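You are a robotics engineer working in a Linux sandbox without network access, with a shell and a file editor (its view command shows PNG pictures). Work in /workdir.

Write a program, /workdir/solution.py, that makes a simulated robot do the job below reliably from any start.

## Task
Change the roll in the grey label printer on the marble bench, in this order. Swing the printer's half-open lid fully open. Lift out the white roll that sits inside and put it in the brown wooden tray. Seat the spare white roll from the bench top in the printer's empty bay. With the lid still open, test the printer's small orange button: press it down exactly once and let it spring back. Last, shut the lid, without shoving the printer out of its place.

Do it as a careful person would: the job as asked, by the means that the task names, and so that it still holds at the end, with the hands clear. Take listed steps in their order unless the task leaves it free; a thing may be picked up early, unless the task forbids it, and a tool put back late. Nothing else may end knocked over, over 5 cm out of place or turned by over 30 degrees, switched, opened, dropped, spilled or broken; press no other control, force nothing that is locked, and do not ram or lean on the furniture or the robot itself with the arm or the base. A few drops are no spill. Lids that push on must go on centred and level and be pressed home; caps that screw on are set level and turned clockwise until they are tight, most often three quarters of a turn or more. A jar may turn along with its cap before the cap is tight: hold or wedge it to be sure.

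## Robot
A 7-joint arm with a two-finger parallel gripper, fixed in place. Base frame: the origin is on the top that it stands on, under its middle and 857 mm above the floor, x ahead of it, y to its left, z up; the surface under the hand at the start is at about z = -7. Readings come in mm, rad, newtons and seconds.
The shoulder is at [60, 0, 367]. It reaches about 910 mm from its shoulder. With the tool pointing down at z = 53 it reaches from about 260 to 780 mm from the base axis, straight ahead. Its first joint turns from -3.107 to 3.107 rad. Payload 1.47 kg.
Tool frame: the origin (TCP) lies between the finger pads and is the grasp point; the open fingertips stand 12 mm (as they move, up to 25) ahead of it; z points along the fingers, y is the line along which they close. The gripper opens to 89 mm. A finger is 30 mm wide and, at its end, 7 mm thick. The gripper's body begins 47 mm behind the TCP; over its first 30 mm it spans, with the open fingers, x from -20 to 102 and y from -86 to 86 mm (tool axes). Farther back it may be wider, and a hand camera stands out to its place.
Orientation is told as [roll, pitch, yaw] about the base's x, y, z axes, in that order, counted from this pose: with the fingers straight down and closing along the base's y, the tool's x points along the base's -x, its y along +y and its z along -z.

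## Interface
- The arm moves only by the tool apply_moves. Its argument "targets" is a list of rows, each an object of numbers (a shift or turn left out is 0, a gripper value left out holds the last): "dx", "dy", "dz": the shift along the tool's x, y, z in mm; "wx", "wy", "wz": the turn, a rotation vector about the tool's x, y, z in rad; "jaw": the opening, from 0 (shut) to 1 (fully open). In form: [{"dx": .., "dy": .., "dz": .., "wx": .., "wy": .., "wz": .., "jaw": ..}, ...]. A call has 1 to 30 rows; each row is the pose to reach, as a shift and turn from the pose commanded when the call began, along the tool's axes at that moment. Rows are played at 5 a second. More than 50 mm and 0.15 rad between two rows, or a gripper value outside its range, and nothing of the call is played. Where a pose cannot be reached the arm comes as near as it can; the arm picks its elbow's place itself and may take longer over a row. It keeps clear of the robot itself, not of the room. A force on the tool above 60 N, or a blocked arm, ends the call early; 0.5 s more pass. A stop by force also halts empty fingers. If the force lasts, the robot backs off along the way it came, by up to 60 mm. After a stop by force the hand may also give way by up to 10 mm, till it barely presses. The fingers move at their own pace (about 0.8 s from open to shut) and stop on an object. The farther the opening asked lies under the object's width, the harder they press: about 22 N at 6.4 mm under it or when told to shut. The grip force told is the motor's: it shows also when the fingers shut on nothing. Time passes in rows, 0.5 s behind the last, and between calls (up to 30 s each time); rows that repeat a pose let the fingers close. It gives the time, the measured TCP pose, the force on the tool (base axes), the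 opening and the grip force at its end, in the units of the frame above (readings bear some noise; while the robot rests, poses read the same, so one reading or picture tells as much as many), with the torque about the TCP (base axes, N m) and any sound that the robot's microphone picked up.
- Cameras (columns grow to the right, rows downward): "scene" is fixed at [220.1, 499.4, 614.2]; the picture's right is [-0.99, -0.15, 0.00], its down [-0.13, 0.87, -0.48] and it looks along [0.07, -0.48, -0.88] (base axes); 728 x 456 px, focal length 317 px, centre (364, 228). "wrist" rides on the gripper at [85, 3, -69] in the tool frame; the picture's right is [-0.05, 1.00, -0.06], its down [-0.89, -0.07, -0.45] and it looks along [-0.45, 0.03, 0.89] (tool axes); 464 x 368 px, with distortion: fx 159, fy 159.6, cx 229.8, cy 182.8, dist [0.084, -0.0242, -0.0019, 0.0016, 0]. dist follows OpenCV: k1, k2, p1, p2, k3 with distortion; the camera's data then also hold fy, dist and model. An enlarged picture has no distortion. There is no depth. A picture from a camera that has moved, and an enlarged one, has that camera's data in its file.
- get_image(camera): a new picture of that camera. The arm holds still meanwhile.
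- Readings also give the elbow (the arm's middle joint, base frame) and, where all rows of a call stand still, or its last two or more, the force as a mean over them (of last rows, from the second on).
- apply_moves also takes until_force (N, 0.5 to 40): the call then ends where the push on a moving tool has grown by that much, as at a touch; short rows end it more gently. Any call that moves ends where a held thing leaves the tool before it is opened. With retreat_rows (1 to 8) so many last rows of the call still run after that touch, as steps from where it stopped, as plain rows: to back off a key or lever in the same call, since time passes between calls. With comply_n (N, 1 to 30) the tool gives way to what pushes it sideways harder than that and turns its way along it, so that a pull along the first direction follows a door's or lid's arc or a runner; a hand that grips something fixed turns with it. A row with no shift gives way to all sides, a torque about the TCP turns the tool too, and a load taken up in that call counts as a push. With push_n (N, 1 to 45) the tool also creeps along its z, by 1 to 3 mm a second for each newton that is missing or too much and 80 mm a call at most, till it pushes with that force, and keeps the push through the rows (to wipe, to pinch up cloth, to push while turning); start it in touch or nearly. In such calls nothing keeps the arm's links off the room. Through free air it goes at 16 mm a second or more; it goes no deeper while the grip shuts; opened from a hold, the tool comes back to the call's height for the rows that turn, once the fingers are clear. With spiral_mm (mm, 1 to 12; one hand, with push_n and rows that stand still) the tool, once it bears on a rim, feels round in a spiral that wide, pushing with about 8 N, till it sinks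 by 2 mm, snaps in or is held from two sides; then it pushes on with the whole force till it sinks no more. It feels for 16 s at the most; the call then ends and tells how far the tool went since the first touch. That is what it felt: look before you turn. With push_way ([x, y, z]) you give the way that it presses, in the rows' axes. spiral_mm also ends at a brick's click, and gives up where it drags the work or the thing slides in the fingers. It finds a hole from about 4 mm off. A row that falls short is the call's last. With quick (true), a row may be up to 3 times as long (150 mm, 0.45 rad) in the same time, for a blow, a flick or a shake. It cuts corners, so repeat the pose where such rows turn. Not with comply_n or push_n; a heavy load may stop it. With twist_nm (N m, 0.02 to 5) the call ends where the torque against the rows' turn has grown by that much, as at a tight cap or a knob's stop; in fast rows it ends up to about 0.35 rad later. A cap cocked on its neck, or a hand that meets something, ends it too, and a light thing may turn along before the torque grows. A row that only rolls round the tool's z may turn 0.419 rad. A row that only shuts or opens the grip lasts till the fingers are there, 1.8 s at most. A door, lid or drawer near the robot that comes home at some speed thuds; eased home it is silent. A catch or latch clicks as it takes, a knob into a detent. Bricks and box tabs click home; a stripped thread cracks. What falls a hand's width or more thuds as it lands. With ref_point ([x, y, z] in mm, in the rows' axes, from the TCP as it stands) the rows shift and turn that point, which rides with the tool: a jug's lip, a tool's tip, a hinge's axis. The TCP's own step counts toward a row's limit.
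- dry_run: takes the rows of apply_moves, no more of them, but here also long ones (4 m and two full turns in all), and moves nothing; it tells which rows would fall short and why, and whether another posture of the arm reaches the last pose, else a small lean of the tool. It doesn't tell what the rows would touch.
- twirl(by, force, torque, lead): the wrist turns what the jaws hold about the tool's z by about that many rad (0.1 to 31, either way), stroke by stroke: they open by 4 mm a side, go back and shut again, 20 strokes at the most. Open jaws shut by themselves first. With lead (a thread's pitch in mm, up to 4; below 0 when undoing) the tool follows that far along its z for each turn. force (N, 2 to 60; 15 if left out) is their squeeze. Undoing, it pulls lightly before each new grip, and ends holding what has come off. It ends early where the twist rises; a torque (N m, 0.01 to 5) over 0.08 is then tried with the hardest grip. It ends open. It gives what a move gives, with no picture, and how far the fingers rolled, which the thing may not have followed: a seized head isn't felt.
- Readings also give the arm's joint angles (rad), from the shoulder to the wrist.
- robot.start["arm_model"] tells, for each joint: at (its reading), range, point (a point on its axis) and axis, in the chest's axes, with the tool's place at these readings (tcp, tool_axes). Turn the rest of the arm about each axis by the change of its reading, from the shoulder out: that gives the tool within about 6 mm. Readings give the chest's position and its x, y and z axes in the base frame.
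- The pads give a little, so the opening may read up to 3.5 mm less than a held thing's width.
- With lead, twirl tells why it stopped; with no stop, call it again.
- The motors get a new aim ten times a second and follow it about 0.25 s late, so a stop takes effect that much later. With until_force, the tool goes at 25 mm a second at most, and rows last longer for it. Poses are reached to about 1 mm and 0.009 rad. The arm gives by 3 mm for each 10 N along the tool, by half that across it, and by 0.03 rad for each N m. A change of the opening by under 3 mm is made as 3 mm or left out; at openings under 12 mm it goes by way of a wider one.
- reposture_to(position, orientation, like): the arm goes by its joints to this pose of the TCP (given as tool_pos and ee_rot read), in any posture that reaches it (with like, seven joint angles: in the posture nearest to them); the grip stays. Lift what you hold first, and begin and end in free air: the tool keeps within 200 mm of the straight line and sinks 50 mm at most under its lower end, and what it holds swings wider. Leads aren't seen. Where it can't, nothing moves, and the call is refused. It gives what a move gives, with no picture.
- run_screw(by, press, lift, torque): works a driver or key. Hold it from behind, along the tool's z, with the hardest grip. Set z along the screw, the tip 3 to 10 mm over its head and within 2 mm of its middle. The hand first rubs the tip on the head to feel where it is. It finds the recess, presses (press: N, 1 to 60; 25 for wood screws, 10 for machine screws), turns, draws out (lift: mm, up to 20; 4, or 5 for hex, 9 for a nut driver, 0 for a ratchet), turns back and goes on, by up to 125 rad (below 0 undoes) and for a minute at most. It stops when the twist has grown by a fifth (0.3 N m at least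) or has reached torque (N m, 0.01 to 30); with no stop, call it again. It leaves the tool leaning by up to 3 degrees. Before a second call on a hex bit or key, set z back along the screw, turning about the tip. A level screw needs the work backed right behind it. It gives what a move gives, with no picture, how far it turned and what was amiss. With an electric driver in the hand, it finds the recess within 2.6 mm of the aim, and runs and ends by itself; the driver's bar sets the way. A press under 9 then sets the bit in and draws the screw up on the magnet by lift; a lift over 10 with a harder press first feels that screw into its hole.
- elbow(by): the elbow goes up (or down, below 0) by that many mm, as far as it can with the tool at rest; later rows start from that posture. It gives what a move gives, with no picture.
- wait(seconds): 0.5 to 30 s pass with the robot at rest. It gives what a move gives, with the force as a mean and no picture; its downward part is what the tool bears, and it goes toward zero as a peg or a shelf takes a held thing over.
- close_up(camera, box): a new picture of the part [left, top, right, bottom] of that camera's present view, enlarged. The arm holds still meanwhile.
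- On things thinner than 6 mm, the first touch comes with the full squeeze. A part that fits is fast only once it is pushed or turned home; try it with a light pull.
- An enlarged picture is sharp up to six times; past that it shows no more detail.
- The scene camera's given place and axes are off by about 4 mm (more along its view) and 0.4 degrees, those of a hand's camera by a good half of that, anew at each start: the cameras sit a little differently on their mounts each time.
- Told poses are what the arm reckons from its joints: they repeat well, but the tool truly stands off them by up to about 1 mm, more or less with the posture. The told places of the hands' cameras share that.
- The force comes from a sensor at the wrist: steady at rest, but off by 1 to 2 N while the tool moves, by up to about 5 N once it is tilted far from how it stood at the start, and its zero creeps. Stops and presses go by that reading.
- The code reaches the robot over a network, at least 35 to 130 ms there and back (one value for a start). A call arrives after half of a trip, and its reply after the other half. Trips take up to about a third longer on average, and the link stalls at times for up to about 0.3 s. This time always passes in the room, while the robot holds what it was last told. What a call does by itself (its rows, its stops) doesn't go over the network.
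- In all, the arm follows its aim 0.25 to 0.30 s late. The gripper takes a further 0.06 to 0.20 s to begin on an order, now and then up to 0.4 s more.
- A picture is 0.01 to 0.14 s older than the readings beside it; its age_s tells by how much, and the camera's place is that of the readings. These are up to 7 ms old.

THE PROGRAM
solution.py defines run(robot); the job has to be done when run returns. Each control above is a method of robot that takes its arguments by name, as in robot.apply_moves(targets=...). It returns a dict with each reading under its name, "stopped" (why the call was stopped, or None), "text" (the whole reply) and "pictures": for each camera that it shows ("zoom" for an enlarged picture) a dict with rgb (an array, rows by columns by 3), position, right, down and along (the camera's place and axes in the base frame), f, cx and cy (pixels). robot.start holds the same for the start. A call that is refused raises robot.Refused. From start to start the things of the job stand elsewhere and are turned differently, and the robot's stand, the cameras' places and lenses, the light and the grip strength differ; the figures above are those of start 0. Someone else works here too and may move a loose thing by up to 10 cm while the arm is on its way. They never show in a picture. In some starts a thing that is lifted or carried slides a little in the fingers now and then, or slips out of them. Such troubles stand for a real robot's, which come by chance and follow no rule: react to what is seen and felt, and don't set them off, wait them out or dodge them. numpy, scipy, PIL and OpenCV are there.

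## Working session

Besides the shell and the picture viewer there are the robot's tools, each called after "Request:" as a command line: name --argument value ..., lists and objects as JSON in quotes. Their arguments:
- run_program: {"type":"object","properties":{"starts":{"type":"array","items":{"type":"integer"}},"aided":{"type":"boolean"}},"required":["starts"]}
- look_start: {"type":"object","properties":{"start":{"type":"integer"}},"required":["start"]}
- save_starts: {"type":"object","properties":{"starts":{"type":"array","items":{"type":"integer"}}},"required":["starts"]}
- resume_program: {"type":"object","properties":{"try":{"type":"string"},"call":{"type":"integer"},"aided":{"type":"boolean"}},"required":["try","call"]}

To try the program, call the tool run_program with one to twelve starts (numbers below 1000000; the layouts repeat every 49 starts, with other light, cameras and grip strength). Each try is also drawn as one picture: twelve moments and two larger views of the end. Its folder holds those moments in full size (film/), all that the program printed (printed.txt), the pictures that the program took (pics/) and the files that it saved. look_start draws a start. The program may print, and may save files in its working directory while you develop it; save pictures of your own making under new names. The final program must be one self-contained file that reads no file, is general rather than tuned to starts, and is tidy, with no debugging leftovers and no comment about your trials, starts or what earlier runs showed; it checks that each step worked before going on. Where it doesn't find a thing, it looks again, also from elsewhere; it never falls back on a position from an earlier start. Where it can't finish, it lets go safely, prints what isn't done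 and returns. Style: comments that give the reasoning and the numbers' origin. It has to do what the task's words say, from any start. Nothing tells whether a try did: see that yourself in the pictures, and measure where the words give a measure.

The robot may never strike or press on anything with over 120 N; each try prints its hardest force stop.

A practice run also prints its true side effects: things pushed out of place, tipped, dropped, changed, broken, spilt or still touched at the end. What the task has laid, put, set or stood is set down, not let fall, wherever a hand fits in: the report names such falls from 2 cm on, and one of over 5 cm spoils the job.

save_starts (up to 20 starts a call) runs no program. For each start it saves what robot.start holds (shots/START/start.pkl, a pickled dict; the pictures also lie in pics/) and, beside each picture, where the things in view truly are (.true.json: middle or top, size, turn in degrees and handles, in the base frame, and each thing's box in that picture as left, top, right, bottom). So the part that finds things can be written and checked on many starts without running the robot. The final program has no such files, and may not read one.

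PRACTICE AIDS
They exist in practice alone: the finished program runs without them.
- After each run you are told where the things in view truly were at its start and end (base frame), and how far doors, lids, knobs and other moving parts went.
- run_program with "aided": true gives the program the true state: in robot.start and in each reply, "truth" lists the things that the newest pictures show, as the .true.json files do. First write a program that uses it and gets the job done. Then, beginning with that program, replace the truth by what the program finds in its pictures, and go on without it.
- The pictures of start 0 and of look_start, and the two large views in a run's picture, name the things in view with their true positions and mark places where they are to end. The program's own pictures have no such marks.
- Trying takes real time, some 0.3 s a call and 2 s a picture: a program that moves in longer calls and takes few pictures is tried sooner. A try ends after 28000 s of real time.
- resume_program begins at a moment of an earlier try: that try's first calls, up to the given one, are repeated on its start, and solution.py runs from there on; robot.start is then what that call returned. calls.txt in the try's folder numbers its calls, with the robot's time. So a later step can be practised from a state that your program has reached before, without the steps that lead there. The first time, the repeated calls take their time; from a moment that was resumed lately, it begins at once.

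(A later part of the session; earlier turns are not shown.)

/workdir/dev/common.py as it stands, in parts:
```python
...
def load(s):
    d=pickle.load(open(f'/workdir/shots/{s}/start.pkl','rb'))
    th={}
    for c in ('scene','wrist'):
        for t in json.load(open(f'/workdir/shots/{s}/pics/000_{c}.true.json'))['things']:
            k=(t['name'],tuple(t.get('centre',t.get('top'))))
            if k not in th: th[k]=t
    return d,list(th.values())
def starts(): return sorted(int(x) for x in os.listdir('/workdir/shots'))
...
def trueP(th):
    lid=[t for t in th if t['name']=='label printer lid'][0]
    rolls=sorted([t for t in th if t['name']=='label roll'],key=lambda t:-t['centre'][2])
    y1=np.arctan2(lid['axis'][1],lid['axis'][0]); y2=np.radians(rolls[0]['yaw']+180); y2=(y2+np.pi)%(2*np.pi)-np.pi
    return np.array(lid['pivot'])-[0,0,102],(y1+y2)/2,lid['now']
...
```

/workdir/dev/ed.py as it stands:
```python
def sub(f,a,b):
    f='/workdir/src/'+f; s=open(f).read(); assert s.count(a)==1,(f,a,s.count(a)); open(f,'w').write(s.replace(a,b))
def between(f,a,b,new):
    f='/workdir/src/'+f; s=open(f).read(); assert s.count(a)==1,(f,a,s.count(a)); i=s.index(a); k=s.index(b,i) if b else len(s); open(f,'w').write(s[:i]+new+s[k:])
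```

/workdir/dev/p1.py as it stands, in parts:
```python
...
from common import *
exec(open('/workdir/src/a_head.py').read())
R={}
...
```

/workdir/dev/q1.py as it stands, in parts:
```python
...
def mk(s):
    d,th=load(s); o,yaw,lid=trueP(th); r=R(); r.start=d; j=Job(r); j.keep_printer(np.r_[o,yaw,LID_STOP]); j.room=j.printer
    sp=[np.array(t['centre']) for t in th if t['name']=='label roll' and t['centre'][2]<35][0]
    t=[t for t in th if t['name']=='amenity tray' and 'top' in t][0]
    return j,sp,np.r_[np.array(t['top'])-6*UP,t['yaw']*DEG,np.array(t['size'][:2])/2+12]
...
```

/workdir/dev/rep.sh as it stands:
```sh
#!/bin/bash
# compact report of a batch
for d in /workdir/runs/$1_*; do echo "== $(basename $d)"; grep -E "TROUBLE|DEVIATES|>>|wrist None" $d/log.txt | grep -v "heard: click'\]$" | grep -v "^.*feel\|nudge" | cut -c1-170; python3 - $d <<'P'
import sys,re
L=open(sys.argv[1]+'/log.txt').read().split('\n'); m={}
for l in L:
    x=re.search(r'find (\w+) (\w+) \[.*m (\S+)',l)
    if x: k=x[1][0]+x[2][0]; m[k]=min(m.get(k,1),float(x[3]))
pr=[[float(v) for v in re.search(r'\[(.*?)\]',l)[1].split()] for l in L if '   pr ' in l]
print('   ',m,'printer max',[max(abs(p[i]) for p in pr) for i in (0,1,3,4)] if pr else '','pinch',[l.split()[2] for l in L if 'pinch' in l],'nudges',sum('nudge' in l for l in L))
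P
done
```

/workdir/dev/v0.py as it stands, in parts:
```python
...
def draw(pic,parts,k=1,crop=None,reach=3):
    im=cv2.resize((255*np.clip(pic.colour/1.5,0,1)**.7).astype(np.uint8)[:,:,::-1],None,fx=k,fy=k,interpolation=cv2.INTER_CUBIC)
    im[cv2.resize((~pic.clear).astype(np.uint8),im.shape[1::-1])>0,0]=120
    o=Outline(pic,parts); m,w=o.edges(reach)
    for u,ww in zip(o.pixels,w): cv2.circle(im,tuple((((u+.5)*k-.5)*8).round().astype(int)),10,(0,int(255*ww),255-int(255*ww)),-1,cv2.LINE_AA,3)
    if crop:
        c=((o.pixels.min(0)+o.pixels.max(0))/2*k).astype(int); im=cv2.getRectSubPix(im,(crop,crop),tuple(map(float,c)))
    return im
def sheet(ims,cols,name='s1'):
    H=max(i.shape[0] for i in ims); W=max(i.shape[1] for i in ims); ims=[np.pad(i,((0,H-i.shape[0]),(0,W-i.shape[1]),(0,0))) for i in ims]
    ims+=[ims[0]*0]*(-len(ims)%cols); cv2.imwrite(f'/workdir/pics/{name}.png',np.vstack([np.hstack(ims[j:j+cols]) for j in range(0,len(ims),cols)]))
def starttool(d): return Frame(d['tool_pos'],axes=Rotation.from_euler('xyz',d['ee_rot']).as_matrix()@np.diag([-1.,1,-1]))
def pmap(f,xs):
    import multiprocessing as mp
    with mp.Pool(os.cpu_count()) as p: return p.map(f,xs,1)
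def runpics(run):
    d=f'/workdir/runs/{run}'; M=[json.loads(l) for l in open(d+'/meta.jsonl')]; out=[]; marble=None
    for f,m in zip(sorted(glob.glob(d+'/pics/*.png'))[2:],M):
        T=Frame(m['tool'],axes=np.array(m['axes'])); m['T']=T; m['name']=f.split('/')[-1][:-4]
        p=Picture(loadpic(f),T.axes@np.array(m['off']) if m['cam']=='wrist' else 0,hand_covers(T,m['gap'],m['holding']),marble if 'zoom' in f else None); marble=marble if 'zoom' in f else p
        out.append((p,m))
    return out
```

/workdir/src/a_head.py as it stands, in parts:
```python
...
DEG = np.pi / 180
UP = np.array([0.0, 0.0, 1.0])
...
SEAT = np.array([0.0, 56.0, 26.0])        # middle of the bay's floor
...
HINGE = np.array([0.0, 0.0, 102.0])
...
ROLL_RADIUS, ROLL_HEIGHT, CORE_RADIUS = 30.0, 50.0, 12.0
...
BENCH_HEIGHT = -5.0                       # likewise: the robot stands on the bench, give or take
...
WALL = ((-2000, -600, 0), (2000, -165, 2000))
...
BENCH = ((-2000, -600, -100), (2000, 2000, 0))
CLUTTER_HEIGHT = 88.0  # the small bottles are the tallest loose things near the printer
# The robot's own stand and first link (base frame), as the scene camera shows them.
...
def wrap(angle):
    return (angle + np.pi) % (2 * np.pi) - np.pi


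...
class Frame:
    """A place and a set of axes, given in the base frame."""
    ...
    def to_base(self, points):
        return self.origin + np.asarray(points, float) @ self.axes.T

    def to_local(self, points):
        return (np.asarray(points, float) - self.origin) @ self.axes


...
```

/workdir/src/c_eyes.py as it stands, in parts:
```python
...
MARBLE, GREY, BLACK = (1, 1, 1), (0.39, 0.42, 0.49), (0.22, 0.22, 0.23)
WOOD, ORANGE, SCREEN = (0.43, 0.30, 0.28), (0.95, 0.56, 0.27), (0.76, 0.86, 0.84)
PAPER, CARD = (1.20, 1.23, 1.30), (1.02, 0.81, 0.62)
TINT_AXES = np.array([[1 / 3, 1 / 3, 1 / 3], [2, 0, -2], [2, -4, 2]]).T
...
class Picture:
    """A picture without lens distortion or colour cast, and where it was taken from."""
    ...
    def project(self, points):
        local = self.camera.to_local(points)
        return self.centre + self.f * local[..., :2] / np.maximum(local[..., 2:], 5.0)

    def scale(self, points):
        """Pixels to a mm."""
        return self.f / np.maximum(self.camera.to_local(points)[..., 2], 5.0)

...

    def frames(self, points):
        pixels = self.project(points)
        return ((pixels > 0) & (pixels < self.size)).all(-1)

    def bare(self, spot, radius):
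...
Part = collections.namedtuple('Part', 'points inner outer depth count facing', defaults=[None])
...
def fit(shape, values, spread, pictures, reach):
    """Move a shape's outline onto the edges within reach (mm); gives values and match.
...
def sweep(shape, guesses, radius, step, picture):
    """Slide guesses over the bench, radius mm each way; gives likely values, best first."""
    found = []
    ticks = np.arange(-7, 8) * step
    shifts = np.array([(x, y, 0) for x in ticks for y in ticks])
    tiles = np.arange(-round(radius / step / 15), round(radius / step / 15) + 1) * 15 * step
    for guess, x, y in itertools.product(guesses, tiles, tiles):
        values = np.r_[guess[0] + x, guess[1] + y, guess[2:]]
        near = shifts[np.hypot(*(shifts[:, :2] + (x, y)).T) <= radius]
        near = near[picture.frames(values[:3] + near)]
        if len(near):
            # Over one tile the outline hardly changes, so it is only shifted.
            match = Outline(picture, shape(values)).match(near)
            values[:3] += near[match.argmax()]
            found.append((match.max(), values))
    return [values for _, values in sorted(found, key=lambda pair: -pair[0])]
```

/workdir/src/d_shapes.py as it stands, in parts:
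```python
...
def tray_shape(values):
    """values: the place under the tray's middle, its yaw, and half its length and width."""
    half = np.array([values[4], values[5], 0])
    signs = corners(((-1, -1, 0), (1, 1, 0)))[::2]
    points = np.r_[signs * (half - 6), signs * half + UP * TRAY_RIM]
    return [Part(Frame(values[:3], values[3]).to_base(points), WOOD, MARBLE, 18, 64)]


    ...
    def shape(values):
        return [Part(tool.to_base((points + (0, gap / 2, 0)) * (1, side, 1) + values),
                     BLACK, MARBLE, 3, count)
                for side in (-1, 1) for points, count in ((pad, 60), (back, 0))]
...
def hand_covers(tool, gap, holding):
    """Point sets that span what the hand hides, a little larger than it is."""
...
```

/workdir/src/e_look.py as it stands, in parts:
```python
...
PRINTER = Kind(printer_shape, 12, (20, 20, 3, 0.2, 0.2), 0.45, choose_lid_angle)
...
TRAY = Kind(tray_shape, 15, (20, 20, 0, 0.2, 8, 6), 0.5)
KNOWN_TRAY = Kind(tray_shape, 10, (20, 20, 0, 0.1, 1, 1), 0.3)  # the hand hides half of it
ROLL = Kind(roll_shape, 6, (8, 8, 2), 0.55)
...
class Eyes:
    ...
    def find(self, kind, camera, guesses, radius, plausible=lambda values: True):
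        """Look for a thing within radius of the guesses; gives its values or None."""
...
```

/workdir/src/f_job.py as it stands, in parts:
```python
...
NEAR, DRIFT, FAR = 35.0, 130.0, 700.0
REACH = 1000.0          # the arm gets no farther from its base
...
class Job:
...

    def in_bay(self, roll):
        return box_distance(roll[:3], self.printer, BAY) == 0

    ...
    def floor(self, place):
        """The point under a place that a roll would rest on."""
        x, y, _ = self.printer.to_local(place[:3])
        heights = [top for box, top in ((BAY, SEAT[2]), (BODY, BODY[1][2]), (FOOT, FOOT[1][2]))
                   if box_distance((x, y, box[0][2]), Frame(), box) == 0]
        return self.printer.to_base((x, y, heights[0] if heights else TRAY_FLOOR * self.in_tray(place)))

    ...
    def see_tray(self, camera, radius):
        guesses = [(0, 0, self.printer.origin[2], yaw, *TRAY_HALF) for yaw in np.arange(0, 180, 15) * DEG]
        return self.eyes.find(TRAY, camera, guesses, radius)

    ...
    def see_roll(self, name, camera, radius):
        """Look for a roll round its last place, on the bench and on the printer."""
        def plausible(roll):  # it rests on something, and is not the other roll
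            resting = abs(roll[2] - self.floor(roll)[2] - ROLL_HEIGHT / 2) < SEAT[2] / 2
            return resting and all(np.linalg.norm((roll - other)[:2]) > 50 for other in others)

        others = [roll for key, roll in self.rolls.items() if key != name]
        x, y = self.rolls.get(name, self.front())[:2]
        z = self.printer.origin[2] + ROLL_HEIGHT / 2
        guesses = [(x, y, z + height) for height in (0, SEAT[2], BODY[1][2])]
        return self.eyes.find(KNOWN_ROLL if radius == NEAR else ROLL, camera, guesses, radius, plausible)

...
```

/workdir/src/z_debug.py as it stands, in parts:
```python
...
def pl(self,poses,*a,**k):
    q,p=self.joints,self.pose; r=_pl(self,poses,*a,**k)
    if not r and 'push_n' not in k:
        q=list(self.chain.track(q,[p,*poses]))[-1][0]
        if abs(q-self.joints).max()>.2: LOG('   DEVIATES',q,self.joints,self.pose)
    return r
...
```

```bash
cd /workdir; bash dev/rep.sh 025; grep -h "find button" runs/025_*/log.txt | cut -c1-90
```

```text
== 025_start36
    {'ps': 0.77, 'pw': 0.8, 'rs': 0.89, 'ts': 0.91, 'rw': 0.92, 'tw': 0.62, 'bw': 0.93} printer max [2.1, 2.1, 0.4, 105.0] pinch ['29.1'] nudges 12
== 025_start37
112.1 find roll wrist None m 0.10 err  2s
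112.1 TROUBLE the spare roll is not where it was [-79.7 389.  102.2] [ 1.2  0.3 -0.4  2.5 -1.3  0.5  2.4]
125.4 find roll wrist None m 0.04 err  2s
    {'ps': 0.96, 'pw': 0.83, 'rs': 0.88, 'ts': 0.84, 'rw': 0.84, 'tw': 0.7, 'bw': 0.99} printer max [2.1, 1.5, 0.8, 105.0] pinch ['29.2'] nudges 6
== 025_start38
121.7    >> ['heard: thud', 'stopped in row 4: the held thing left the tool; the commanded pose is now the measured one']
121.7 TROUBLE stopped in row 4: the held thing left the tool; the commanded pose is now the measured one [-30.4 222.1 189.9] [ 1.3  0.3 -0.3  2.2 -0.9  1.   2.4]
    {'ps': 0.94, 'pw': 0.79, 'rs': 0.84, 'ts': 0.88, 'rw': 0.81, 'tw': 0.77, 'bw': 0.93} printer max [2.9, 2.1, 1.2, 105.0] pinch ['29.2'] nudges 8
== 025_start55
  8.3    >> ["out of reach, approached as far as the arm can: row 2 (row 2: the arm would meet the robot's body; short by 20"]
  8.3 TROUBLE a pose was out of reach [-382.3  115.2  422.7] [-1.  -0.8  0.4  2.4  0.3  1.5  2.4]
    {'ps': 0.93, 'pw': 0.75, 'rs': 0.62, 'ts': 0.9, 'rw': 0.91, 'tw': 0.64, 'bw': 0.91} printer max [1.3, 2.2, 0.8, 105.0] pinch ['29.2'] nudges 8
== 025_start57
    {'ps': 0.92, 'pw': 0.75, 'rs': 0.94, 'ts': 0.95, 'rw': 0.94, 'tw': 0.65, 'bw': 0.93} printer max [1.3, 2.2, 0.4, 105.0] pinch ['29.2'] nudges 6
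== 025_start65
    {'ps': 0.85, 'pw': 0.8, 'rs': 0.97, 'ts': 0.86, 'rw': 0.94, 'tw': 0.71, 'bw': 0.99} printer max [0.9, 2.8, 0.4, 105.0] pinch ['29.0'] nudges 7
== 025_start68
118.3    >> ['stopped in row 7: the held thing left the tool; the commanded pose is now the measured one']
118.3 TROUBLE stopped in row 7: the held thing left the tool; the commanded pose is now the measured one [-245.8  393.7  178.2] [ 1.6 -0.3 -0.7  2.7 -0.1  0.9  0.4]
139.7 find roll wrist None m 0.06 err  2s
139.7 TROUBLE the spare roll is not where it was [-240.6  383.5   98.6] [ 1.5  0.1 -0.6  2.7  0.3  0.7  0.1]
154.4 find roll wrist None m 0.00 err  2s
    {'ps': 0.93, 'pw': 0.79, 'rs': 0.94, 'ts': 0.93, 'rw': 0.92, 'tw': 0.68, 'bw': 0.98} printer max [1.5, 1.4, 0.8, 104.9] pinch ['29.1'] nudges 9
== 025_start71
103.7 find roll wrist None m 0.98 err  2s
108.2 find roll wrist None m 0.01 err  2s
122.7 find roll wrist None m 0.07 err  3s
122.7 TROUBLE the spare roll is not where it was [-200.4  190.9  102.6] [ 0.9  0.3 -0.5  2.5 -0.3  0.8  2.6]
136.3 find roll wrist None m 0.11 err  2s
    {'ps': 0.81, 'pw': 0.77, 'rs': 0.59, 'ts': 0.9, 'rw': 0.96, 'tw': 0.76, 'bw': 0.94} printer max [3.5, 2.9, 0.8, 105.0] pinch ['29.0'] nudges 9
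== 025_start76
    {'ps': 0.7, 'pw': 0.85, 'rs': 0.88, 'ts': 0.63, 'rw': 0.93, 'tw': 0.61, 'bw': 0.99} printer max [2.1, 2.1, 0.4, 105.0] pinch ['28.8'] nudges 10
== 025_start83
 68.7 find tray wrist None m 0.04 err  3s
104.3 TROUBLE the hand cannot get there [ -9.3 225.2 190. ] [-0.3  0.2 -0.4  2.4 -1.1  0.9  2.4]
119.2 find tray wrist None m 0.05 err  3s
130.8 find tray wrist None m 0.44 err  6s
145.2 find tray wrist None m 0.13 err  4s
145.2 TROUBLE the tray is not in sight [130.2 339.4 300.6] [-0.5  0.3 -0.3  1.8  0.1  1.1  1.4]
160.8 find tray wrist None m 0.01 err  3s
172.7 find tray wrist None m 0.32 err  9s
    {'ps': 0.6, 'pw': 0.8, 'rs': 0.93, 'tw': 0.51, 'rw': 0.95, 'bw': 0.96} printer max [1.4, 1.4, 1.3, 105.0] pinch ['29.2'] nudges 6
174.4 find button wrist [670.1  73.4  -9.3   0.8   5.4] m 0.93 err  3s
195.8 find button wrist [678.1  22.3  -1.7   0.7   5.3] m 0.99 err  2s
197.2 find button wrist [608.7 162.   -7.8   0.9   5.4] m 0.93 err  3s
188.2 find button wrist [650.9 108.9  -6.6   0.9   5.4] m 0.91 err  3s
173.6 find button wrist [607.9  -3.3  -3.3   0.7   5.3] m 0.93 err  3s
228.4 find button wrist [611.4  18.8  -3.8   0.7   5.5] m 0.99 err  3s
223.7 find button wrist [644.1 116.9  -8.2   0.8   5.3] m 0.98 err  3s
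211.9 find button wrist [640.4  77.4  -9.    0.8   5.4] m 0.94 err  2s
179.0 find button wrist [639.3  -0.3  -6.3   0.8   5.5] m 0.99 err  3s
294.3 find button wrist [ 152.7 -549.1   -7.9    5.6    5.4] m 0.96 err  3s
```

```bash
cd /workdir/runs && awk '/STEP remove_roll/{f=1} /STEP seat/{f=0} f' 025_start83/log.txt | cut -c1-150; echo; head -12 025_start55/log.txt | cut -c1-190; grep "roll scene" 025_start55/log.txt | cut -c1-120; echo; awk '/STEP seat/{f=1} /STEP press/{f=0} f' 025_start71/log.txt | cut -c1-130 | head -22; echo;  awk '/STEP seat/{f=1} /STEP press/{f=0} f' 025_start38/log.txt | cut -c1-130 | head -16
```

```text
 54.7 STEP remove_roll 
 59.8 find roll scene [215.5 -52.6  17.7] m 1.00 err [-2.5  5.4  0.7] 5s
 65.7 find tray scene None m 0.31 err  4s
 68.7 find tray wrist None m 0.04 err  3s
 76.8 find tray scene None m 0.31 err  4s
 80.4 find tray wrist [1013.4    7.2   -8.1    0.9  133.1   84.6] m 0.51 err [array([265.4, 445.2])] 5s
 89.4 find roll scene [ 184.5 -505.9   44.3] m 0.93 err [-4.5  1.1  1.3] 3s
 95.0 find roll wrist [ 188.3 -506.9   43.1] m 0.98 err [-0.7  0.1  0.1] 3s
 98.1    feel False [0.7 0.  0.5] [-0.1  0.  -0.5] 105.0
 99.8    tr held [-14.  -0.  31.] 0; gap 60.0
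104.3 TROUBLE the hand cannot get there [ -9.3 225.2 190. ] [-0.3  0.2 -0.4  2.4 -1.1  0.9  2.4]
110.2 find printer wrist [ 152.6 -550.5   -8.1    5.6    1.8] m 0.87 err [ -0.8  -1.2  -0.1  -0.5  -0.8 105. ] 5s
110.2 STEP remove_roll 
116.3 find tray scene None m 0.31 err  5s
119.2 find tray wrist None m 0.05 err  3s
127.3 find tray scene None m 0.21 err  5s
130.8 find tray wrist None m 0.44 err  6s
142.0 find tray scene None m 0.24 err  5s
145.2 find tray wrist None m 0.13 err  4s
145.2 TROUBLE the tray is not in sight [130.2 339.4 300.6] [-0.5  0.3 -0.3  1.8  0.1  1.1  1.4]
152.0 find printer wrist [ 152.7 -550.2   -8.3    5.6    1.8] m 0.86 err [ -0.9  -1.   -0.3  -0.5  -1.  105. ] 5s
152.0 STEP remove_roll 
157.8 find tray scene None m 0.25 err  5s
160.8 find tray wrist None m 0.01 err  3s
168.8 find tray scene None m 0.20 err  5s
172.7 find tray wrist None m 0.32 err  9s
182.8 find tray scene None m 0.23 err  5s
186.2 find tray wrist [ 740.8 -439.4   -8.3    2.4  131.3   81.4] m 0.55 err [array([-7.2, -1.4])] 6s
197.9    over [array([ 710. , -416. ,   55.5,  -72.8,   33. ])] [-0.5  1.1 -0.1  1.1 -0.6  0.6  1.3]
200.4 find tray wrist [ 746.4 -437.2   -8.3    2.4  131.3   81.8] m 0.65 err [array([-1.6,  0.8])] 4s
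203.8    feel True [-0.4 -0.  11. ] [-0.2 -0.9  0.3] 105.0
205.1    tr roll [ 717. -418.   24.] 0; gap 78.0
209.0 find roll wrist [ 717.4 -419.2   24.2] m 0.95 err [ 0.4 -1.2  0.2] 3s

  0.0    tr roll [607. 145.  44.] 0; tray [476. 549.   0.] 0; roll [252. 108.  18.] 0; gap 88.9
  0.0    pr [ 0.   0.   0.   0.  52.7] gap 88.9 [0. 0. 0.]
  6.9 find printer scene [649.7 117.2  -4.4   0.9   0.9] m 0.93 err [ 6.7  4.8  2.6 -0.1 -0.1 52.7] 13s
  8.3    >> ["out of reach, approached as far as the arm can: row 2 (row 2: the arm would meet the robot's body; short by 20"]
  8.3 TROUBLE a pose was out of reach [-382.3  115.2  422.7] [-1.  -0.8  0.4  2.4  0.3  1.5  2.4]
 15.3 find printer scene [649.7 117.2  -4.5   0.9   0.9] m 0.93 err [ 6.7  4.8  2.5 -0.1 -0.1 52.7] 12s
 25.4    posture [-1.7 -0.6  1.9  1.6  0.6  1.4  2.7] [ 1.3  0.4 -0.4  2.2 -1.   0.9  2.3]
 31.3 find printer wrist [649.7 109.1  -6.4   0.9   0.9] m 0.85 err [ 0.5 -0.4  0.6 -0.3 -0.  52.7] 4s
 31.3 STEP open_lid [ 0.7 -3.4  2.1]
 37.4    feel False [ 0.1  0.5 -0.3] [0.2 0.2 0. ] 52.7
 41.6    pr [-0.1 -1.4  0.   0.  79.1] gap 30.0 [-0.   1.3  2.2]
 48.3    feel False [ 0.3  0.3 -0.1] [ 0.1  0.1 -0.1] 79.1
 67.5 find roll scene [255.1 114.   18.5] m 0.97 err [3.1 6.  0.5] 5s
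 77.0 find roll scene [610.2 150.7  43.7] m 0.62 err [ 2.2  6.7 -0.3] 3s
115.3 find roll scene [255.1 114.1  18.5] m 0.96 err [3.1 6.1 0.5] 3s

 95.2 STEP seat_spare 
101.5 find roll scene None m 0.98 err  2s
103.7 find roll wrist None m 0.98 err  2s
106.0 find roll scene None m 0.04 err  2s
108.2 find roll wrist None m 0.01 err  2s
111.3 find roll scene None m 0.32 err  3s
114.1 find roll wrist [362.3  54.   15.4] m 0.96 err [ 0.3 -1.  -1.6] 3s
120.5    tr roll [407.  20.  17.] 0; gap 77.5
120.5    over [array([ 363.8,   58.3,   48.1, -109.9,   33. ]), array([ 363.8,   58.3,   48.1, -109.9,   33. ])] [ 0.9  0.3 -0.5  
121.5    tr roll [434.   0.  17.] 0; gap 77.5
122.7 find roll wrist None m 0.07 err  3s
122.7 TROUBLE the spare roll is not where it was [-200.4  190.9  102.6] [ 0.9  0.3 -0.5  2.5 -0.3  0.8  2.6]
130.3 find printer wrist [640.9  76.7  -9.4   0.8   1.8] m 0.84 err [  1.2   1.2  -1.4   0.4  -0.8 105. ] 4s
130.3 STEP seat_spare 
134.1 find roll scene None m 0.18 err  2s
136.3 find roll wrist None m 0.11 err  2s
138.6 find roll scene None m 0.08 err  2s
140.9 find roll wrist [435.   -0.9  15.5] m 0.98 err [ 1.  -0.9 -1.5] 3s
146.8    over [array([ 435.8,    3.6,   48.3, -100.1,   33. ]), array([ 435.8,    3.6,   48.3, -100.1,   33. ])] [ 0.8  0.4 -0.5  
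149.1 find roll wrist [433.8  -0.4  16.4] m 1.00 err [-0.2 -0.4 -0.6] 3s
152.1    feel False [ 0.3 -0.4  0.5] [0.  0.1 0.4] 105.0
153.8    tr held [-14.   0.  29.] 0; gap 59.7

 97.8 STEP seat_spare 
105.9 find roll scene [366.8 178.4  17.3] m 0.88 err [ 0.8 -1.6  0.3] 3s
111.4    over [array([363.8, 181.9,  50.1, -49.8,  33. ]), array([363.8, 181.9,  50.1, -49.8,  33. ])] [ 1.2  0.3 -0.5  2.6 -0.9  
113.8 find roll wrist [365.7 179.6  17. ] m 0.95 err [-0.3 -0.4 -0. ] 2s
116.8    feel False [-0.2 -0.1 -0.2] [-0.2  0.1  0. ] 105.0
118.4    tr held [-14.   1.  30.] 0; gap 60.1
121.7    >> ['heard: thud', 'stopped in row 4: the held thing left the tool; the commanded pose is now the measured one']
121.7    tr roll [396. 214.  17.] 0; gap 48.7
121.7 TROUBLE stopped in row 4: the held thing left the tool; the commanded pose is now the measured one [-30.4 222.1 189.9] [ 1.3
126.2 find printer wrist [609.6 161.8  -7.3   0.9   1.8] m 0.84 err [ -0.4   0.1   0.7  -0.4  -0.8 105. ] 4s
126.2 STEP seat_spare 
130.8 find roll scene [397.1 213.9  17.6] m 0.84 err [ 1.1 -0.1  0.6] 3s
136.1    over [array([393.1, 216. ,  50.4, -27.6,  33. ]), array([393.1, 216. ,  50.4, -27.6,  33. ])] [ 1.1  0.3 -0.4  2.5 -1.3  
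138.5 find roll wrist [396.5 214.5  16.7] m 0.94 err [ 0.5  0.5 -0.3] 3s
141.5    feel False [ 0.4 -0.5  0.4] [ 0.  -0.1 -0.3] 105.0
143.1    tr held [-15.   1.  31.] 0; gap 60.1
```

```bash
cd /workdir/dev && cat > v14.py <<'E'
from q1 import *
run,tag=sys.argv[1:3]; P=[(p,m) for p,m in runpics(run) if m['tag'].startswith(tag)]; print([m['name'] for p,m in P])
ims=[]
for i in map(int,sys.argv[3:]):
    p,m=P[i]; im=(255*np.clip(p.colour/1.5,0,1)**.7).astype(np.uint8)[:,:,::-1].copy(); k=480/max(im.shape); im=cv2.resize(im,None,fx=k,fy=k,interpolation=cv2.INTER_AREA); cv2.putText(im,m['name'],(3,14),0,.5,(0,0,255)); ims.append(im)
sheet(ims,3)
E
python3 v14.py 025_start83 tray 0 1 2 3 4 5 6 7 8
```

```text
['056_scene', '059_wrist', '067_scene', '070_wrist', '071_zoom', '109_scene', '112_wrist', '119_scene', '122_wrist', '123_zoom', '133_scene', '136_wrist', '149_scene', '152_wrist', '159_scene', '162_wrist', '163_zoom', '164_zoom', '165_zoom', '173_scene', '176_wrist', '177_zoom', '189_wrist', '190_zoom']
```

View /workdir/pics/s1.png

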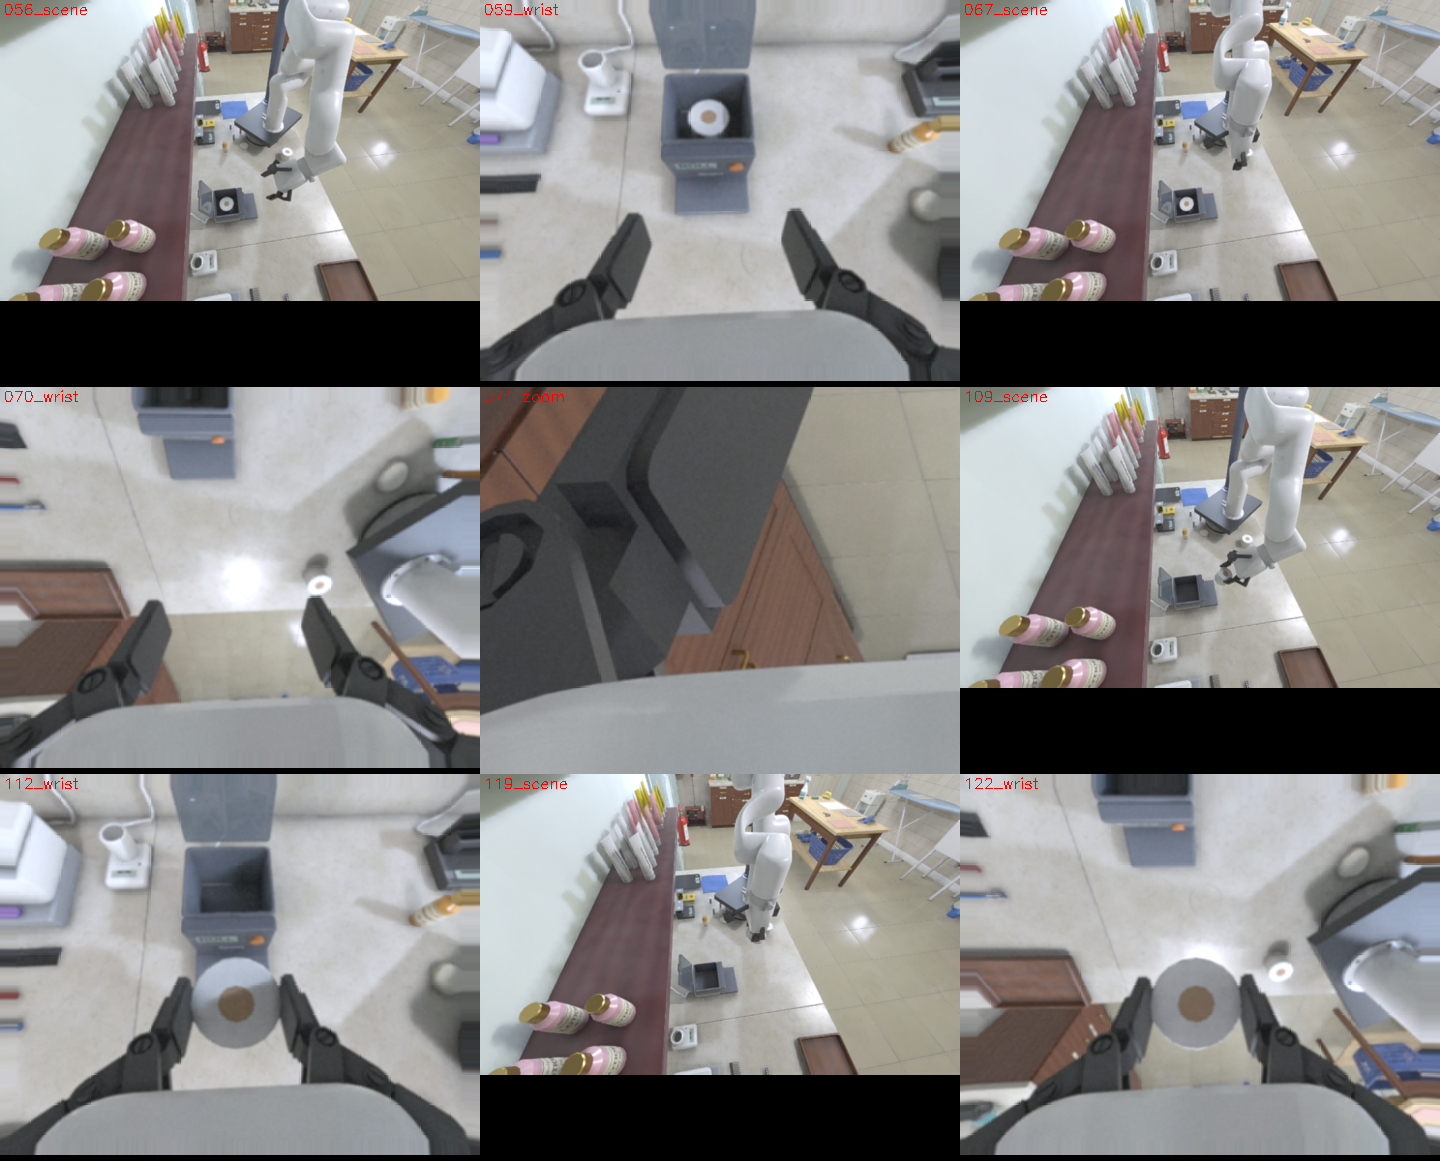

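```bash
cd /workdir/dev && python3 v14.py 025_start83 tray 11 20 21 >/dev/null
```

```text
(no output)
```

View /workdir/pics/s1.png

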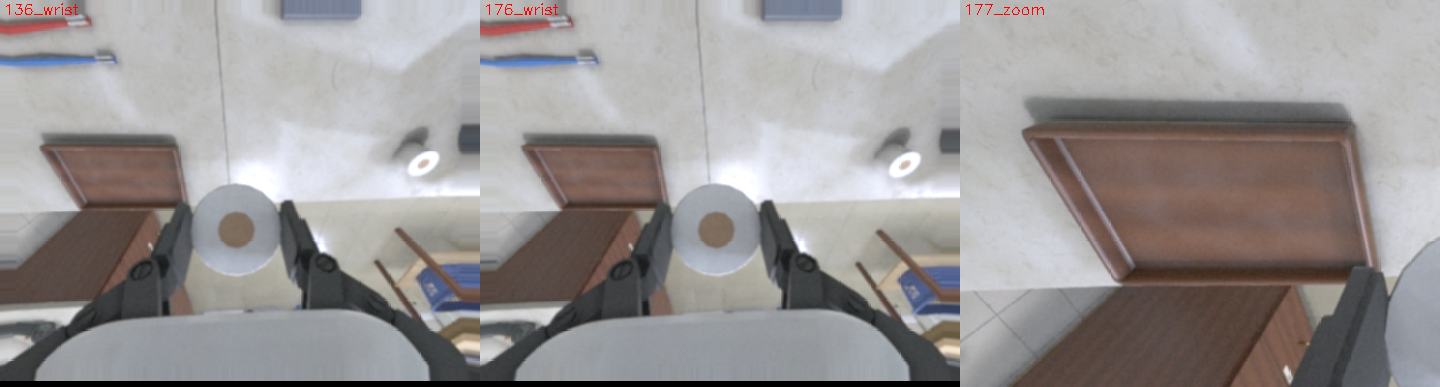

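```bash
cd /workdir && ls shots | tr '\n' ' '; cat dev/common.py; python3 - <<'E'
import json
for a,b in ((34,83),(6,55),(8,57),(27,76)):
    print([json.load(open(f))['position'] for f in (f'shots/{a}/pics/000_scene.json',f'runs/025_start{b}/pics/000_scene.json',f'shots/{a}/pics/000_wrist.json',f'runs/025_start{b}/pics/000_wrist.json')])
E
nproc; df -h /workdir | tail -1
```

```text
0 1 10 11 12 13 14 15 16 17 18 19 2 20 21 22 23 24 25 26 27 28 29 3 30 31 32 33 34 35 36 37 38 4 5 6 7 8 9 import pickle, json, numpy as np, glob, os, cv2
np.set_printoptions(precision=2, suppress=True, linewidth=200)
def load(s):
    d=pickle.load(open(f'/workdir/shots/{s}/start.pkl','rb'))
    th={}
    for c in ('scene','wrist'):
        for t in json.load(open(f'/workdir/shots/{s}/pics/000_{c}.true.json'))['things']:
            k=(t['name'],tuple(t.get('centre',t.get('top'))))
            if k not in th: th[k]=t
    return d,list(th.values())
def starts(): return sorted(int(x) for x in os.listdir('/workdir/shots'))
def loadpic(f):
    f=f[:-4] if f.endswith('.png') else f
    j=json.load(open(f+'.json')); j={k:(np.array(v,float) if isinstance(v,list) else v) for k,v in j.items()}
    j['rgb']=cv2.imread(f+'.png')[:,:,::-1].copy(); return j
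def trueP(th):
    lid=[t for t in th if t['name']=='label printer lid'][0]
    rolls=sorted([t for t in th if t['name']=='label roll'],key=lambda t:-t['centre'][2])
    y1=np.arctan2(lid['axis'][1],lid['axis'][0]); y2=np.radians(rolls[0]['yaw']+180); y2=(y2+np.pi)%(2*np.pi)-np.pi
    return np.array(lid['pivot'])-[0,0,102],(y1+y2)/2,lid['now']
def box(x0,x1,y0,y1,z0,z1):
    c=np.array([[x,y,z] for x in(x0,x1) for y in (y0,y1) for z in (z0,z1)],float)
    return [(c[i],c[j]) for i in range(8) for j in range(i) if bin(i^j).count('1')==1]
def loadrun(run):
    """pictures of a run with their meta"""
    d=f'/workdir/runs/{run}'; M=[json.loads(l) for l in open(d+'/meta.jsonl')]
    fs=sorted(glob.glob(d+'/pics/*.png'))[2:]; out=[]; i=-1
    for f in fs:
        if 'zoom' not in f: i+=1
        out.append((f,M[i]))
    return out
[[400.1, 499.0, 613.5], [399.5, -649.4, 773.4], [216.0, -347.5, 453.7], [-128.3, -314.3, 528.6]]
[[220.6, 499.5, 614.2], [50.7, 649.5, 774.2], [276.4, -125.5, 415.0], [196.9, -134.3, 494.8]]
[[50.8, 649.7, 777.6], [52.5, 649.8, 776.7], [420.9, 3.8, 434.8], [254.0, 124.8, 510.1]]
[[50.1, -499.2, 775.5], [50.8, -499.2, 616.0], [276.3, 338.3, 485.2], [286.5, 300.8, 487.2]]
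2
/dev/vda        252G  2.7G   79G   4% /
```

Request:
save_starts --starts '[49,50,51,52,53,54,55,56,57,58,59,60,61,62,63,64,65,66,67,68]'

```text
shots/49: start.pkl, pics/000_scene.true.json, pics/000_wrist.true.json
shots/50: start.pkl, pics/000_scene.true.json, pics/000_wrist.true.json
shots/51: start.pkl, pics/000_scene.true.json, pics/000_wrist.true.json
shots/52: start.pkl, pics/000_scene.true.json, pics/000_wrist.true.json
shots/53: start.pkl, pics/000_scene.true.json, pics/000_wrist.true.json
shots/54: start.pkl, pics/000_scene.true.json, pics/000_wrist.true.json
shots/55: start.pkl, pics/000_scene.true.json, pics/000_wrist.true.json
shots/56: start.pkl, pics/000_scene.true.json, pics/000_wrist.true.json
shots/57: start.pkl, pics/000_scene.true.json, pics/000_wrist.true.json
shots/58: start.pkl, pics/000_scene.true.json, pics/000_wrist.true.json
shots/59: start.pkl, pics/000_scene.true.json, pics/000_wrist.true.json
shots/60: start.pkl, pics/000_scene.true.json, pics/000_wrist.true.json
shots/61: start.pkl, pics/000_scene.true.json, pics/000_wrist.true.json
shots/62: start.pkl, pics/000_scene.true.json, pics/000_wrist.true.json
shots/63: start.pkl, pics/000_scene.true.json, pics/000_wrist.true.json
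shots/64: start.pkl, pics/000_scene.true.json, pics/000_wrist.true.json
shots/65: start.pkl, pics/000_scene.true.json, pics/000_wrist.true.json
shots/66: start.pkl, pics/000_scene.true.json, pics/000_wrist.true.json
shots/67: start.pkl, pics/000_scene.true.json, pics/000_wrist.true.json
shots/68: start.pkl, pics/000_scene.true.json, pics/000_wrist.true.json
```

Request:
save_starts --starts '[69,70,71,72,73,74,75,76,77,78,79,80,81,82,83,84,85,86,87,98]'

```text
shots/69: start.pkl, pics/000_scene.true.json, pics/000_wrist.true.json
shots/70: start.pkl, pics/000_scene.true.json, pics/000_wrist.true.json
shots/71: start.pkl, pics/000_scene.true.json, pics/000_wrist.true.json
shots/72: start.pkl, pics/000_scene.true.json, pics/000_wrist.true.json
shots/73: start.pkl, pics/000_scene.true.json, pics/000_wrist.true.json
shots/74: start.pkl, pics/000_scene.true.json, pics/000_wrist.true.json
shots/75: start.pkl, pics/000_scene.true.json, pics/000_wrist.true.json
shots/76: start.pkl, pics/000_scene.true.json, pics/000_wrist.true.json
shots/77: start.pkl, pics/000_scene.true.json, pics/000_wrist.true.json
shots/78: start.pkl, pics/000_scene.true.json, pics/000_wrist.true.json
shots/79: start.pkl, pics/000_scene.true.json, pics/000_wrist.true.json
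shots/80: start.pkl, pics/000_scene.true.json, pics/000_wrist.true.json
shots/81: start.pkl, pics/000_scene.true.json, pics/000_wrist.true.json
shots/82: start.pkl, pics/000_scene.true.json, pics/000_wrist.true.json
shots/83: start.pkl, pics/000_scene.true.json, pics/000_wrist.true.json
shots/84: start.pkl, pics/000_scene.true.json, pics/000_wrist.true.json
shots/85: start.pkl, pics/000_scene.true.json, pics/000_wrist.true.json
shots/86: start.pkl, pics/000_scene.true.json, pics/000_wrist.true.json
shots/87: start.pkl, pics/000_scene.true.json, pics/000_wrist.true.json
shots/98: start.pkl, pics/000_scene.true.json, pics/000_wrist.true.json
```

Request:
save_starts --starts '[99,100,101,102,103,104,105,106,107,108,109,110,111,112,113,114,115,116,117,118]'

```text
shots/99: start.pkl, pics/000_scene.true.json, pics/000_wrist.true.json
shots/100: start.pkl, pics/000_scene.true.json, pics/000_wrist.true.json
shots/101: start.pkl, pics/000_scene.true.json, pics/000_wrist.true.json
shots/102: start.pkl, pics/000_scene.true.json, pics/000_wrist.true.json
shots/103: start.pkl, pics/000_scene.true.json, pics/000_wrist.true.json
shots/104: start.pkl, pics/000_scene.true.json, pics/000_wrist.true.json
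shots/105: start.pkl, pics/000_scene.true.json, pics/000_wrist.true.json
shots/106: start.pkl, pics/000_scene.true.json, pics/000_wrist.true.json
shots/107: start.pkl, pics/000_scene.true.json, pics/000_wrist.true.json
shots/108: start.pkl, pics/000_scene.true.json, pics/000_wrist.true.json
shots/109: start.pkl, pics/000_scene.true.json, pics/000_wrist.true.json
shots/110: start.pkl, pics/000_scene.true.json, pics/000_wrist.true.json
shots/111: start.pkl, pics/000_scene.true.json, pics/000_wrist.true.json
shots/112: start.pkl, pics/000_scene.true.json, pics/000_wrist.true.json
shots/113: start.pkl, pics/000_scene.true.json, pics/000_wrist.true.json
shots/114: start.pkl, pics/000_scene.true.json, pics/000_wrist.true.json
shots/115: start.pkl, pics/000_scene.true.json, pics/000_wrist.true.json
shots/116: start.pkl, pics/000_scene.true.json, pics/000_wrist.true.json
shots/117: start.pkl, pics/000_scene.true.json, pics/000_wrist.true.json
shots/118: start.pkl, pics/000_scene.true.json, pics/000_wrist.true.json
```

Request:
save_starts --starts '[119,120,121,122,123,124,125,126,127,128,129,130,131,132,133,134,135,136]'

```text
shots/119: start.pkl, pics/000_scene.true.json, pics/000_wrist.true.json
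shots/120: start.pkl, pics/000_scene.true.json, pics/000_wrist.true.json
shots/121: start.pkl, pics/000_scene.true.json, pics/000_wrist.true.json
shots/122: start.pkl, pics/000_scene.true.json, pics/000_wrist.true.json
shots/123: start.pkl, pics/000_scene.true.json, pics/000_wrist.true.json
shots/124: start.pkl, pics/000_scene.true.json, pics/000_wrist.true.json
shots/125: start.pkl, pics/000_scene.true.json, pics/000_wrist.true.json
shots/126: start.pkl, pics/000_scene.true.json, pics/000_wrist.true.json
shots/127: start.pkl, pics/000_scene.true.json, pics/000_wrist.true.json
shots/128: start.pkl, pics/000_scene.true.json, pics/000_wrist.true.json
shots/129: start.pkl, pics/000_scene.true.json, pics/000_wrist.true.json
shots/130: start.pkl, pics/000_scene.true.json, pics/000_wrist.true.json
shots/131: start.pkl, pics/000_scene.true.json, pics/000_wrist.true.json
shots/132: start.pkl, pics/000_scene.true.json, pics/000_wrist.true.json
shots/133: start.pkl, pics/000_scene.true.json, pics/000_wrist.true.json
shots/134: start.pkl, pics/000_scene.true.json, pics/000_wrist.true.json
shots/135: start.pkl, pics/000_scene.true.json, pics/000_wrist.true.json
shots/136: start.pkl, pics/000_scene.true.json, pics/000_wrist.true.json
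```

```bash
cd /workdir/dev; python3 - <<'E'
from q1 import *
import collections
C=collections.defaultdict(list)
for s in starts():
    d,th=load(s); C[tuple((np.array(d['pictures']['scene']['position'])/25).round().astype(int)*25)].append(s)
    o,yaw,_=trueP(load(s%49)[1]); l=[t for t in th if t['name']=='label printer lid']
    if not l or np.abs(np.array(l[0]['pivot'])-HINGE-o).max()>1.5: print('differs',s,l and np.array(l[0]['pivot'])-HINGE-o)
for k,v in sorted(C.items(),key=lambda kv:-len(kv[1])): print(np.array(k),len(v),v[:12])
E
```

```text
[ 50 650 775] 39 [2, 4, 8, 14, 15, 17, 18, 19, 20, 23, 26, 28]
[ 50 650 625] 14 [1, 12, 22, 25, 31, 38, 50, 62, 74, 99, 119, 123]
[225 500 775] 9 [10, 33, 49, 59, 63, 65, 71, 108, 120]
[225 500 625] 8 [0, 6, 11, 24, 56, 60, 116, 125]
[400 650 775] 8 [16, 36, 52, 69, 105, 111, 117, 136]
[225 650 775] 6 [3, 9, 86, 114, 131, 135]
[ 50 500 775] 5 [7, 13, 51, 98, 107]
[  50 -500  775] 4 [27, 66, 67, 115]
[400 500 625] 4 [30, 34, 79, 132]
[400 650 625] 4 [61, 110, 112, 128]
[225 500 600] 4 [82, 84, 85, 133]
[ 50 500 625] 3 [5, 21, 130]
[225 650 625] 3 [73, 78, 122]
[225 650 600] 2 [102, 113]
[400 500 775] 1 [32]
[  50 -500  625] 1 [76]
[ 400 -650  775] 1 [83]
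[400 650 600] 1 [134]
```

```bash
cd /workdir/dev && python3 - <<'E'
from ed import *
sub('c_eyes.py',"""    def frames(self, points):
        pixels = self.project(points)
        return ((pixels > 0) & (pixels < self.size)).all(-1)
""",'''    def frames(self, points, margin):
        """Which points lie in the picture, or less than margin (mm) outside it."""
        pixels = self.project(points)
        outside = np.abs(pixels - np.clip(pixels, 0, self.size)).max(-1)
        return outside < margin * self.scale(points)
''')
sub('c_eyes.py',"picture.frames(values[:3] + near)]","picture.frames(values[:3] + near, 3 * step)]")
sub('c_eyes.py',"PAPER, CARD = (1.20, 1.23, 1.30), (1.02, 0.81, 0.62)","PAPER, CARD, SHADE = (1.20, 1.23, 1.30), (1.02, 0.81, 0.62), (0.6, 0.6, 0.6)")
sub('d_shapes.py',"""    return [Part(Frame(values[:3], values[3]).to_base(points), WOOD, MARBLE, 18, 64)]""","""    # Set against shade, hue counts for more, so the edge of the tray's shadow doesn't mislead.
    return [Part(Frame(values[:3], values[3]).to_base(points), WOOD, SHADE, 18, 64)]""")
E
cat > v9.py <<'E'
from q1 import *
import v0
np.set_printoptions(precision=2, suppress=True, linewidth=200)
W=[1,.7,.5]
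def one(run):
    P=runpics(run); out=[]
    tr=mk(int(run.split('start')[1])%49)[2]; rng=np.random.default_rng(1)
    for i,(z,m) in enumerate(P):
        if m['tag']=='tray_shape' and 'zoom' in m['name'] and z.frames(tr[:3],1):
          for k in range(3):
            row=[]; g=tr+np.r_[rng.uniform(-8,8,2),0,rng.uniform(-.05,.05),0,0]
            for w in W:
                v0.SHADE=(w,w,w); K=TRAY if m['cam']=='scene' else KNOWN_TRAY
                v,x=fit(tray_shape,g,K.spread,[P[i-1][0]],1.6*K.step); v,y=fit(tray_shape,v,K.spread,[z],K.step); row+=[x,y,np.linalg.norm((v-tr)[:2])]
            out.append((m['cam'],run+m['name'],np.array(row)))
    return out
A=sum(pmap(one,sys.argv[1:]),[])
for c in ('scene','wrist'):
    B=[a for a in A if a[0]==c]; T=np.array([a[2] for a in B]); print(c); print(np.percentile(T,[0,5,50,95,100],axis=0))
    for a in sorted(B,key=lambda a:a[2][4])[:9:3]: print('  ',a[1],a[2])
E
time python3 v9.py $(cd ../runs; ls -d 02[12345]_*)
```

```text
scene
[[ 0.49  0.43  1.26  0.57  0.58  1.26  0.57  0.59  1.26]
 [ 0.57  0.59  2.92  0.7   0.66  2.92  0.69  0.67  2.92]
 [ 0.89  0.89  6.91  0.9   0.89  6.91  0.91  0.89  6.91]
 [ 0.99  0.98 15.59  0.99  0.98 15.59  0.99  0.98 15.6 ]
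 [ 1.    0.99 18.14  1.    0.99 18.13  1.    0.99 18.11]]
   023_start25055_zoom [0.76 0.58 6.24 0.77 0.58 6.34 0.78 0.59 6.38]
   024_start25055_zoom [0.76 0.58 6.24 0.77 0.58 6.34 0.78 0.59 6.38]
   025_start76056_zoom [0.73 0.63 7.88 0.75 0.66 7.87 0.74 0.67 8.  ]
wrist
[[ 0.48  0.37  0.28  0.57  0.39  0.13  0.58  0.54  0.13]
 [ 0.56  0.52  0.45  0.62  0.63  0.46  0.66  0.64  0.46]
 [ 0.72  0.72  2.46  0.74  0.74  2.26  0.75  0.74  2.22]
 [ 0.8   0.81  7.79  0.81  0.82  7.2   0.82  0.81  4.34]
 [ 0.82  0.84 11.86  0.84  0.84 11.88  0.84  0.84  9.91]]
   025_start83163_zoom [ 0.49  0.37 11.86  0.62  0.39 11.88  0.6   0.56  9.9 ]
   023_start29084_zoom [0.59 0.52 4.17 0.62 0.52 3.92 0.71 0.68 1.34]
   021_start2091_zoom [0.56 0.59 5.23 0.58 0.62 5.01 0.69 0.74 2.28]
real	0m22.911s
user	0m38.387s
sys	0m4.828s
```

```bash
cd /workdir/dev && python3 - <<'E'
from ed import *
sub('c_eyes.py',"(0.6, 0.6, 0.6)","(0.5, 0.5, 0.5)")
sub('a_head.py',"CLUTTER_HEIGHT = 88.0 ","BENCH_FRONT = 560.0    # the marble ends here; beyond it stand brown cupboards\nCLUTTER_HEIGHT = 88.0 ")
sub('f_job.py',"    def in_bay(self, roll):",'''    def on_bench(self, thing):
        return WALL[1][1] < self.room.to_local(thing[:3])[1] < BENCH_FRONT

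    def in_bay(self, roll):''')
sub('f_job.py',"return self.eyes.find(TRAY, camera, guesses, radius)","return self.eyes.find(TRAY, camera, guesses, radius, self.on_bench)")
between('f_job.py',"        def plausible(roll):","        others = [",'''        def plausible(roll):  # it rests on something, and is not the other roll
            return (self.on_bench(roll) and abs(roll[2] - self.floor(roll)[2] - ROLL_HEIGHT / 2) < SEAT[2] / 2
                    and all(np.linalg.norm((roll - other)[:2]) > 50 for other in others))

''')
E
cat > v15.py <<'E'
from q1 import *
import pickle
np.set_printoptions(precision=2, suppress=True, linewidth=200)
def score(K,p,g,rad,pl,true,tol,far):
    fits=[fit(K.shape,v,K.spread,[p],1.6*K.step) for v in list(filter(pl,sweep(K.shape,g,rad,K.step,p)))[:16]]
    d=[np.linalg.norm((v[:2]-true[:2])) + (100 if K is PRINTER and abs(wrap(v[3]-true[3]))>.15 else 0) for v,_ in fits]
    good=max([(m,tuple(v)) for (v,m),x in zip(fits,d) if x<tol]+[(0,())]); bad=max([(m,tuple(v)) for (v,m),x in zip(fits,d) if x>=tol and pl(v)]+[(0,())])
    return good,bad
def one(s):
    d,_=load(s); j,sp,tr=mk(s%49); T=starttool(d); p=Picture(d['pictures']['scene'],0,hand_covers(T,89,False)); z=j.printer.origin[2]; out={}
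    if 'p' in sys.argv[1]: out['p']=score(PRINTER,p,[(0, 0, BENCH_HEIGHT, yaw, 45 * DEG) for yaw in np.arange(0, 360, 15) * DEG],850,lambda v:Frame(v[:3], v[3]).to_local((0, 0, 0))[1] > 150,np.r_[j.printer.origin,j.printer.yaw],30,0)
    j.eyes.find=lambda K,c,g,r,pl: score(K,p,g,r,pl,tr if K is TRAY else sp,40 if K is TRAY else 30,0)
    if 't' in sys.argv[1]: out['t']=j.see_tray('scene',REACH)
    j.rolls['old']=j.printer.to_base(SEAT+UP*25)
    if 'r' in sys.argv[1]: out['r']=j.see_roll('spare','scene',FAR)
    return s,out
A=pmap(one,starts()); pickle.dump(A,open('/tmp/v15.pkl','wb'))
for k in sys.argv[1]:
    G=np.array([[o[k][0][0],o[k][1][0]] for s,o in A]); print(k,np.percentile(G,[0,5,25,50,95,100],axis=0).T)
    print('  ',[(s,round(float(o[k][0][0]),2),round(float(o[k][1][0]),2)) for s,o in A if o[k][0][0]<max(.6,o[k][1][0]+.1)])
E
time python3 v15.py ptr
```

```text
p [[0.6  0.64 0.72 0.76 0.9  0.92]
 [0.27 0.3  0.37 0.41 0.51 0.61]]
   [(136, 0.6, 0.46)]
t [[0.   0.7  0.82 0.89 0.97 0.99]
 [0.   0.36 0.41 0.44 0.58 0.67]]
   [(1, 0.6, 0.36), (83, 0.43, 0.35), (122, 0.0, 0.23)]
r [[0.48 0.69 0.81 0.86 0.95 0.99]
 [0.29 0.32 0.39 0.48 0.76 0.89]]
   [(78, 0.48, 0.44), (84, 0.92, 0.89), (105, 0.87, 0.77), (135, 0.9, 0.83)]
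real	5m21.168s
user	10m29.500s
sys	0m0.740s
```

```bash
cd /workdir/dev && cat > v16.py <<'E'
from q1 import *
import pickle
A=pickle.load(open('/tmp/v15.pkl','rb')); ims=[]
def show(s,K,m,v,k):
    d,_=load(s); p=Picture(d['pictures']['scene'],0,hand_covers(starttool(d),89,False)); im=draw(p,K.shape(np.array(v)),k,200); j=mk(s%49)[0]
    cv2.putText(im,f'{s} {m:.2f} {j.printer.to_local(v[:3]).round().astype(int)}',(2,12),0,.4,(0,0,255)); ims.append(im)
for key,K,k in (('t',TRAY,1),('r',ROLL,3)):
    if key in A[0][1]:
      for s,o in sorted(A,key=lambda a:-a[1][key][1][0])[:14]: show(s,K,*o[key][1],k)
sheet(ims,7)
E
python3 v16.py
```

```text
(no output)
```

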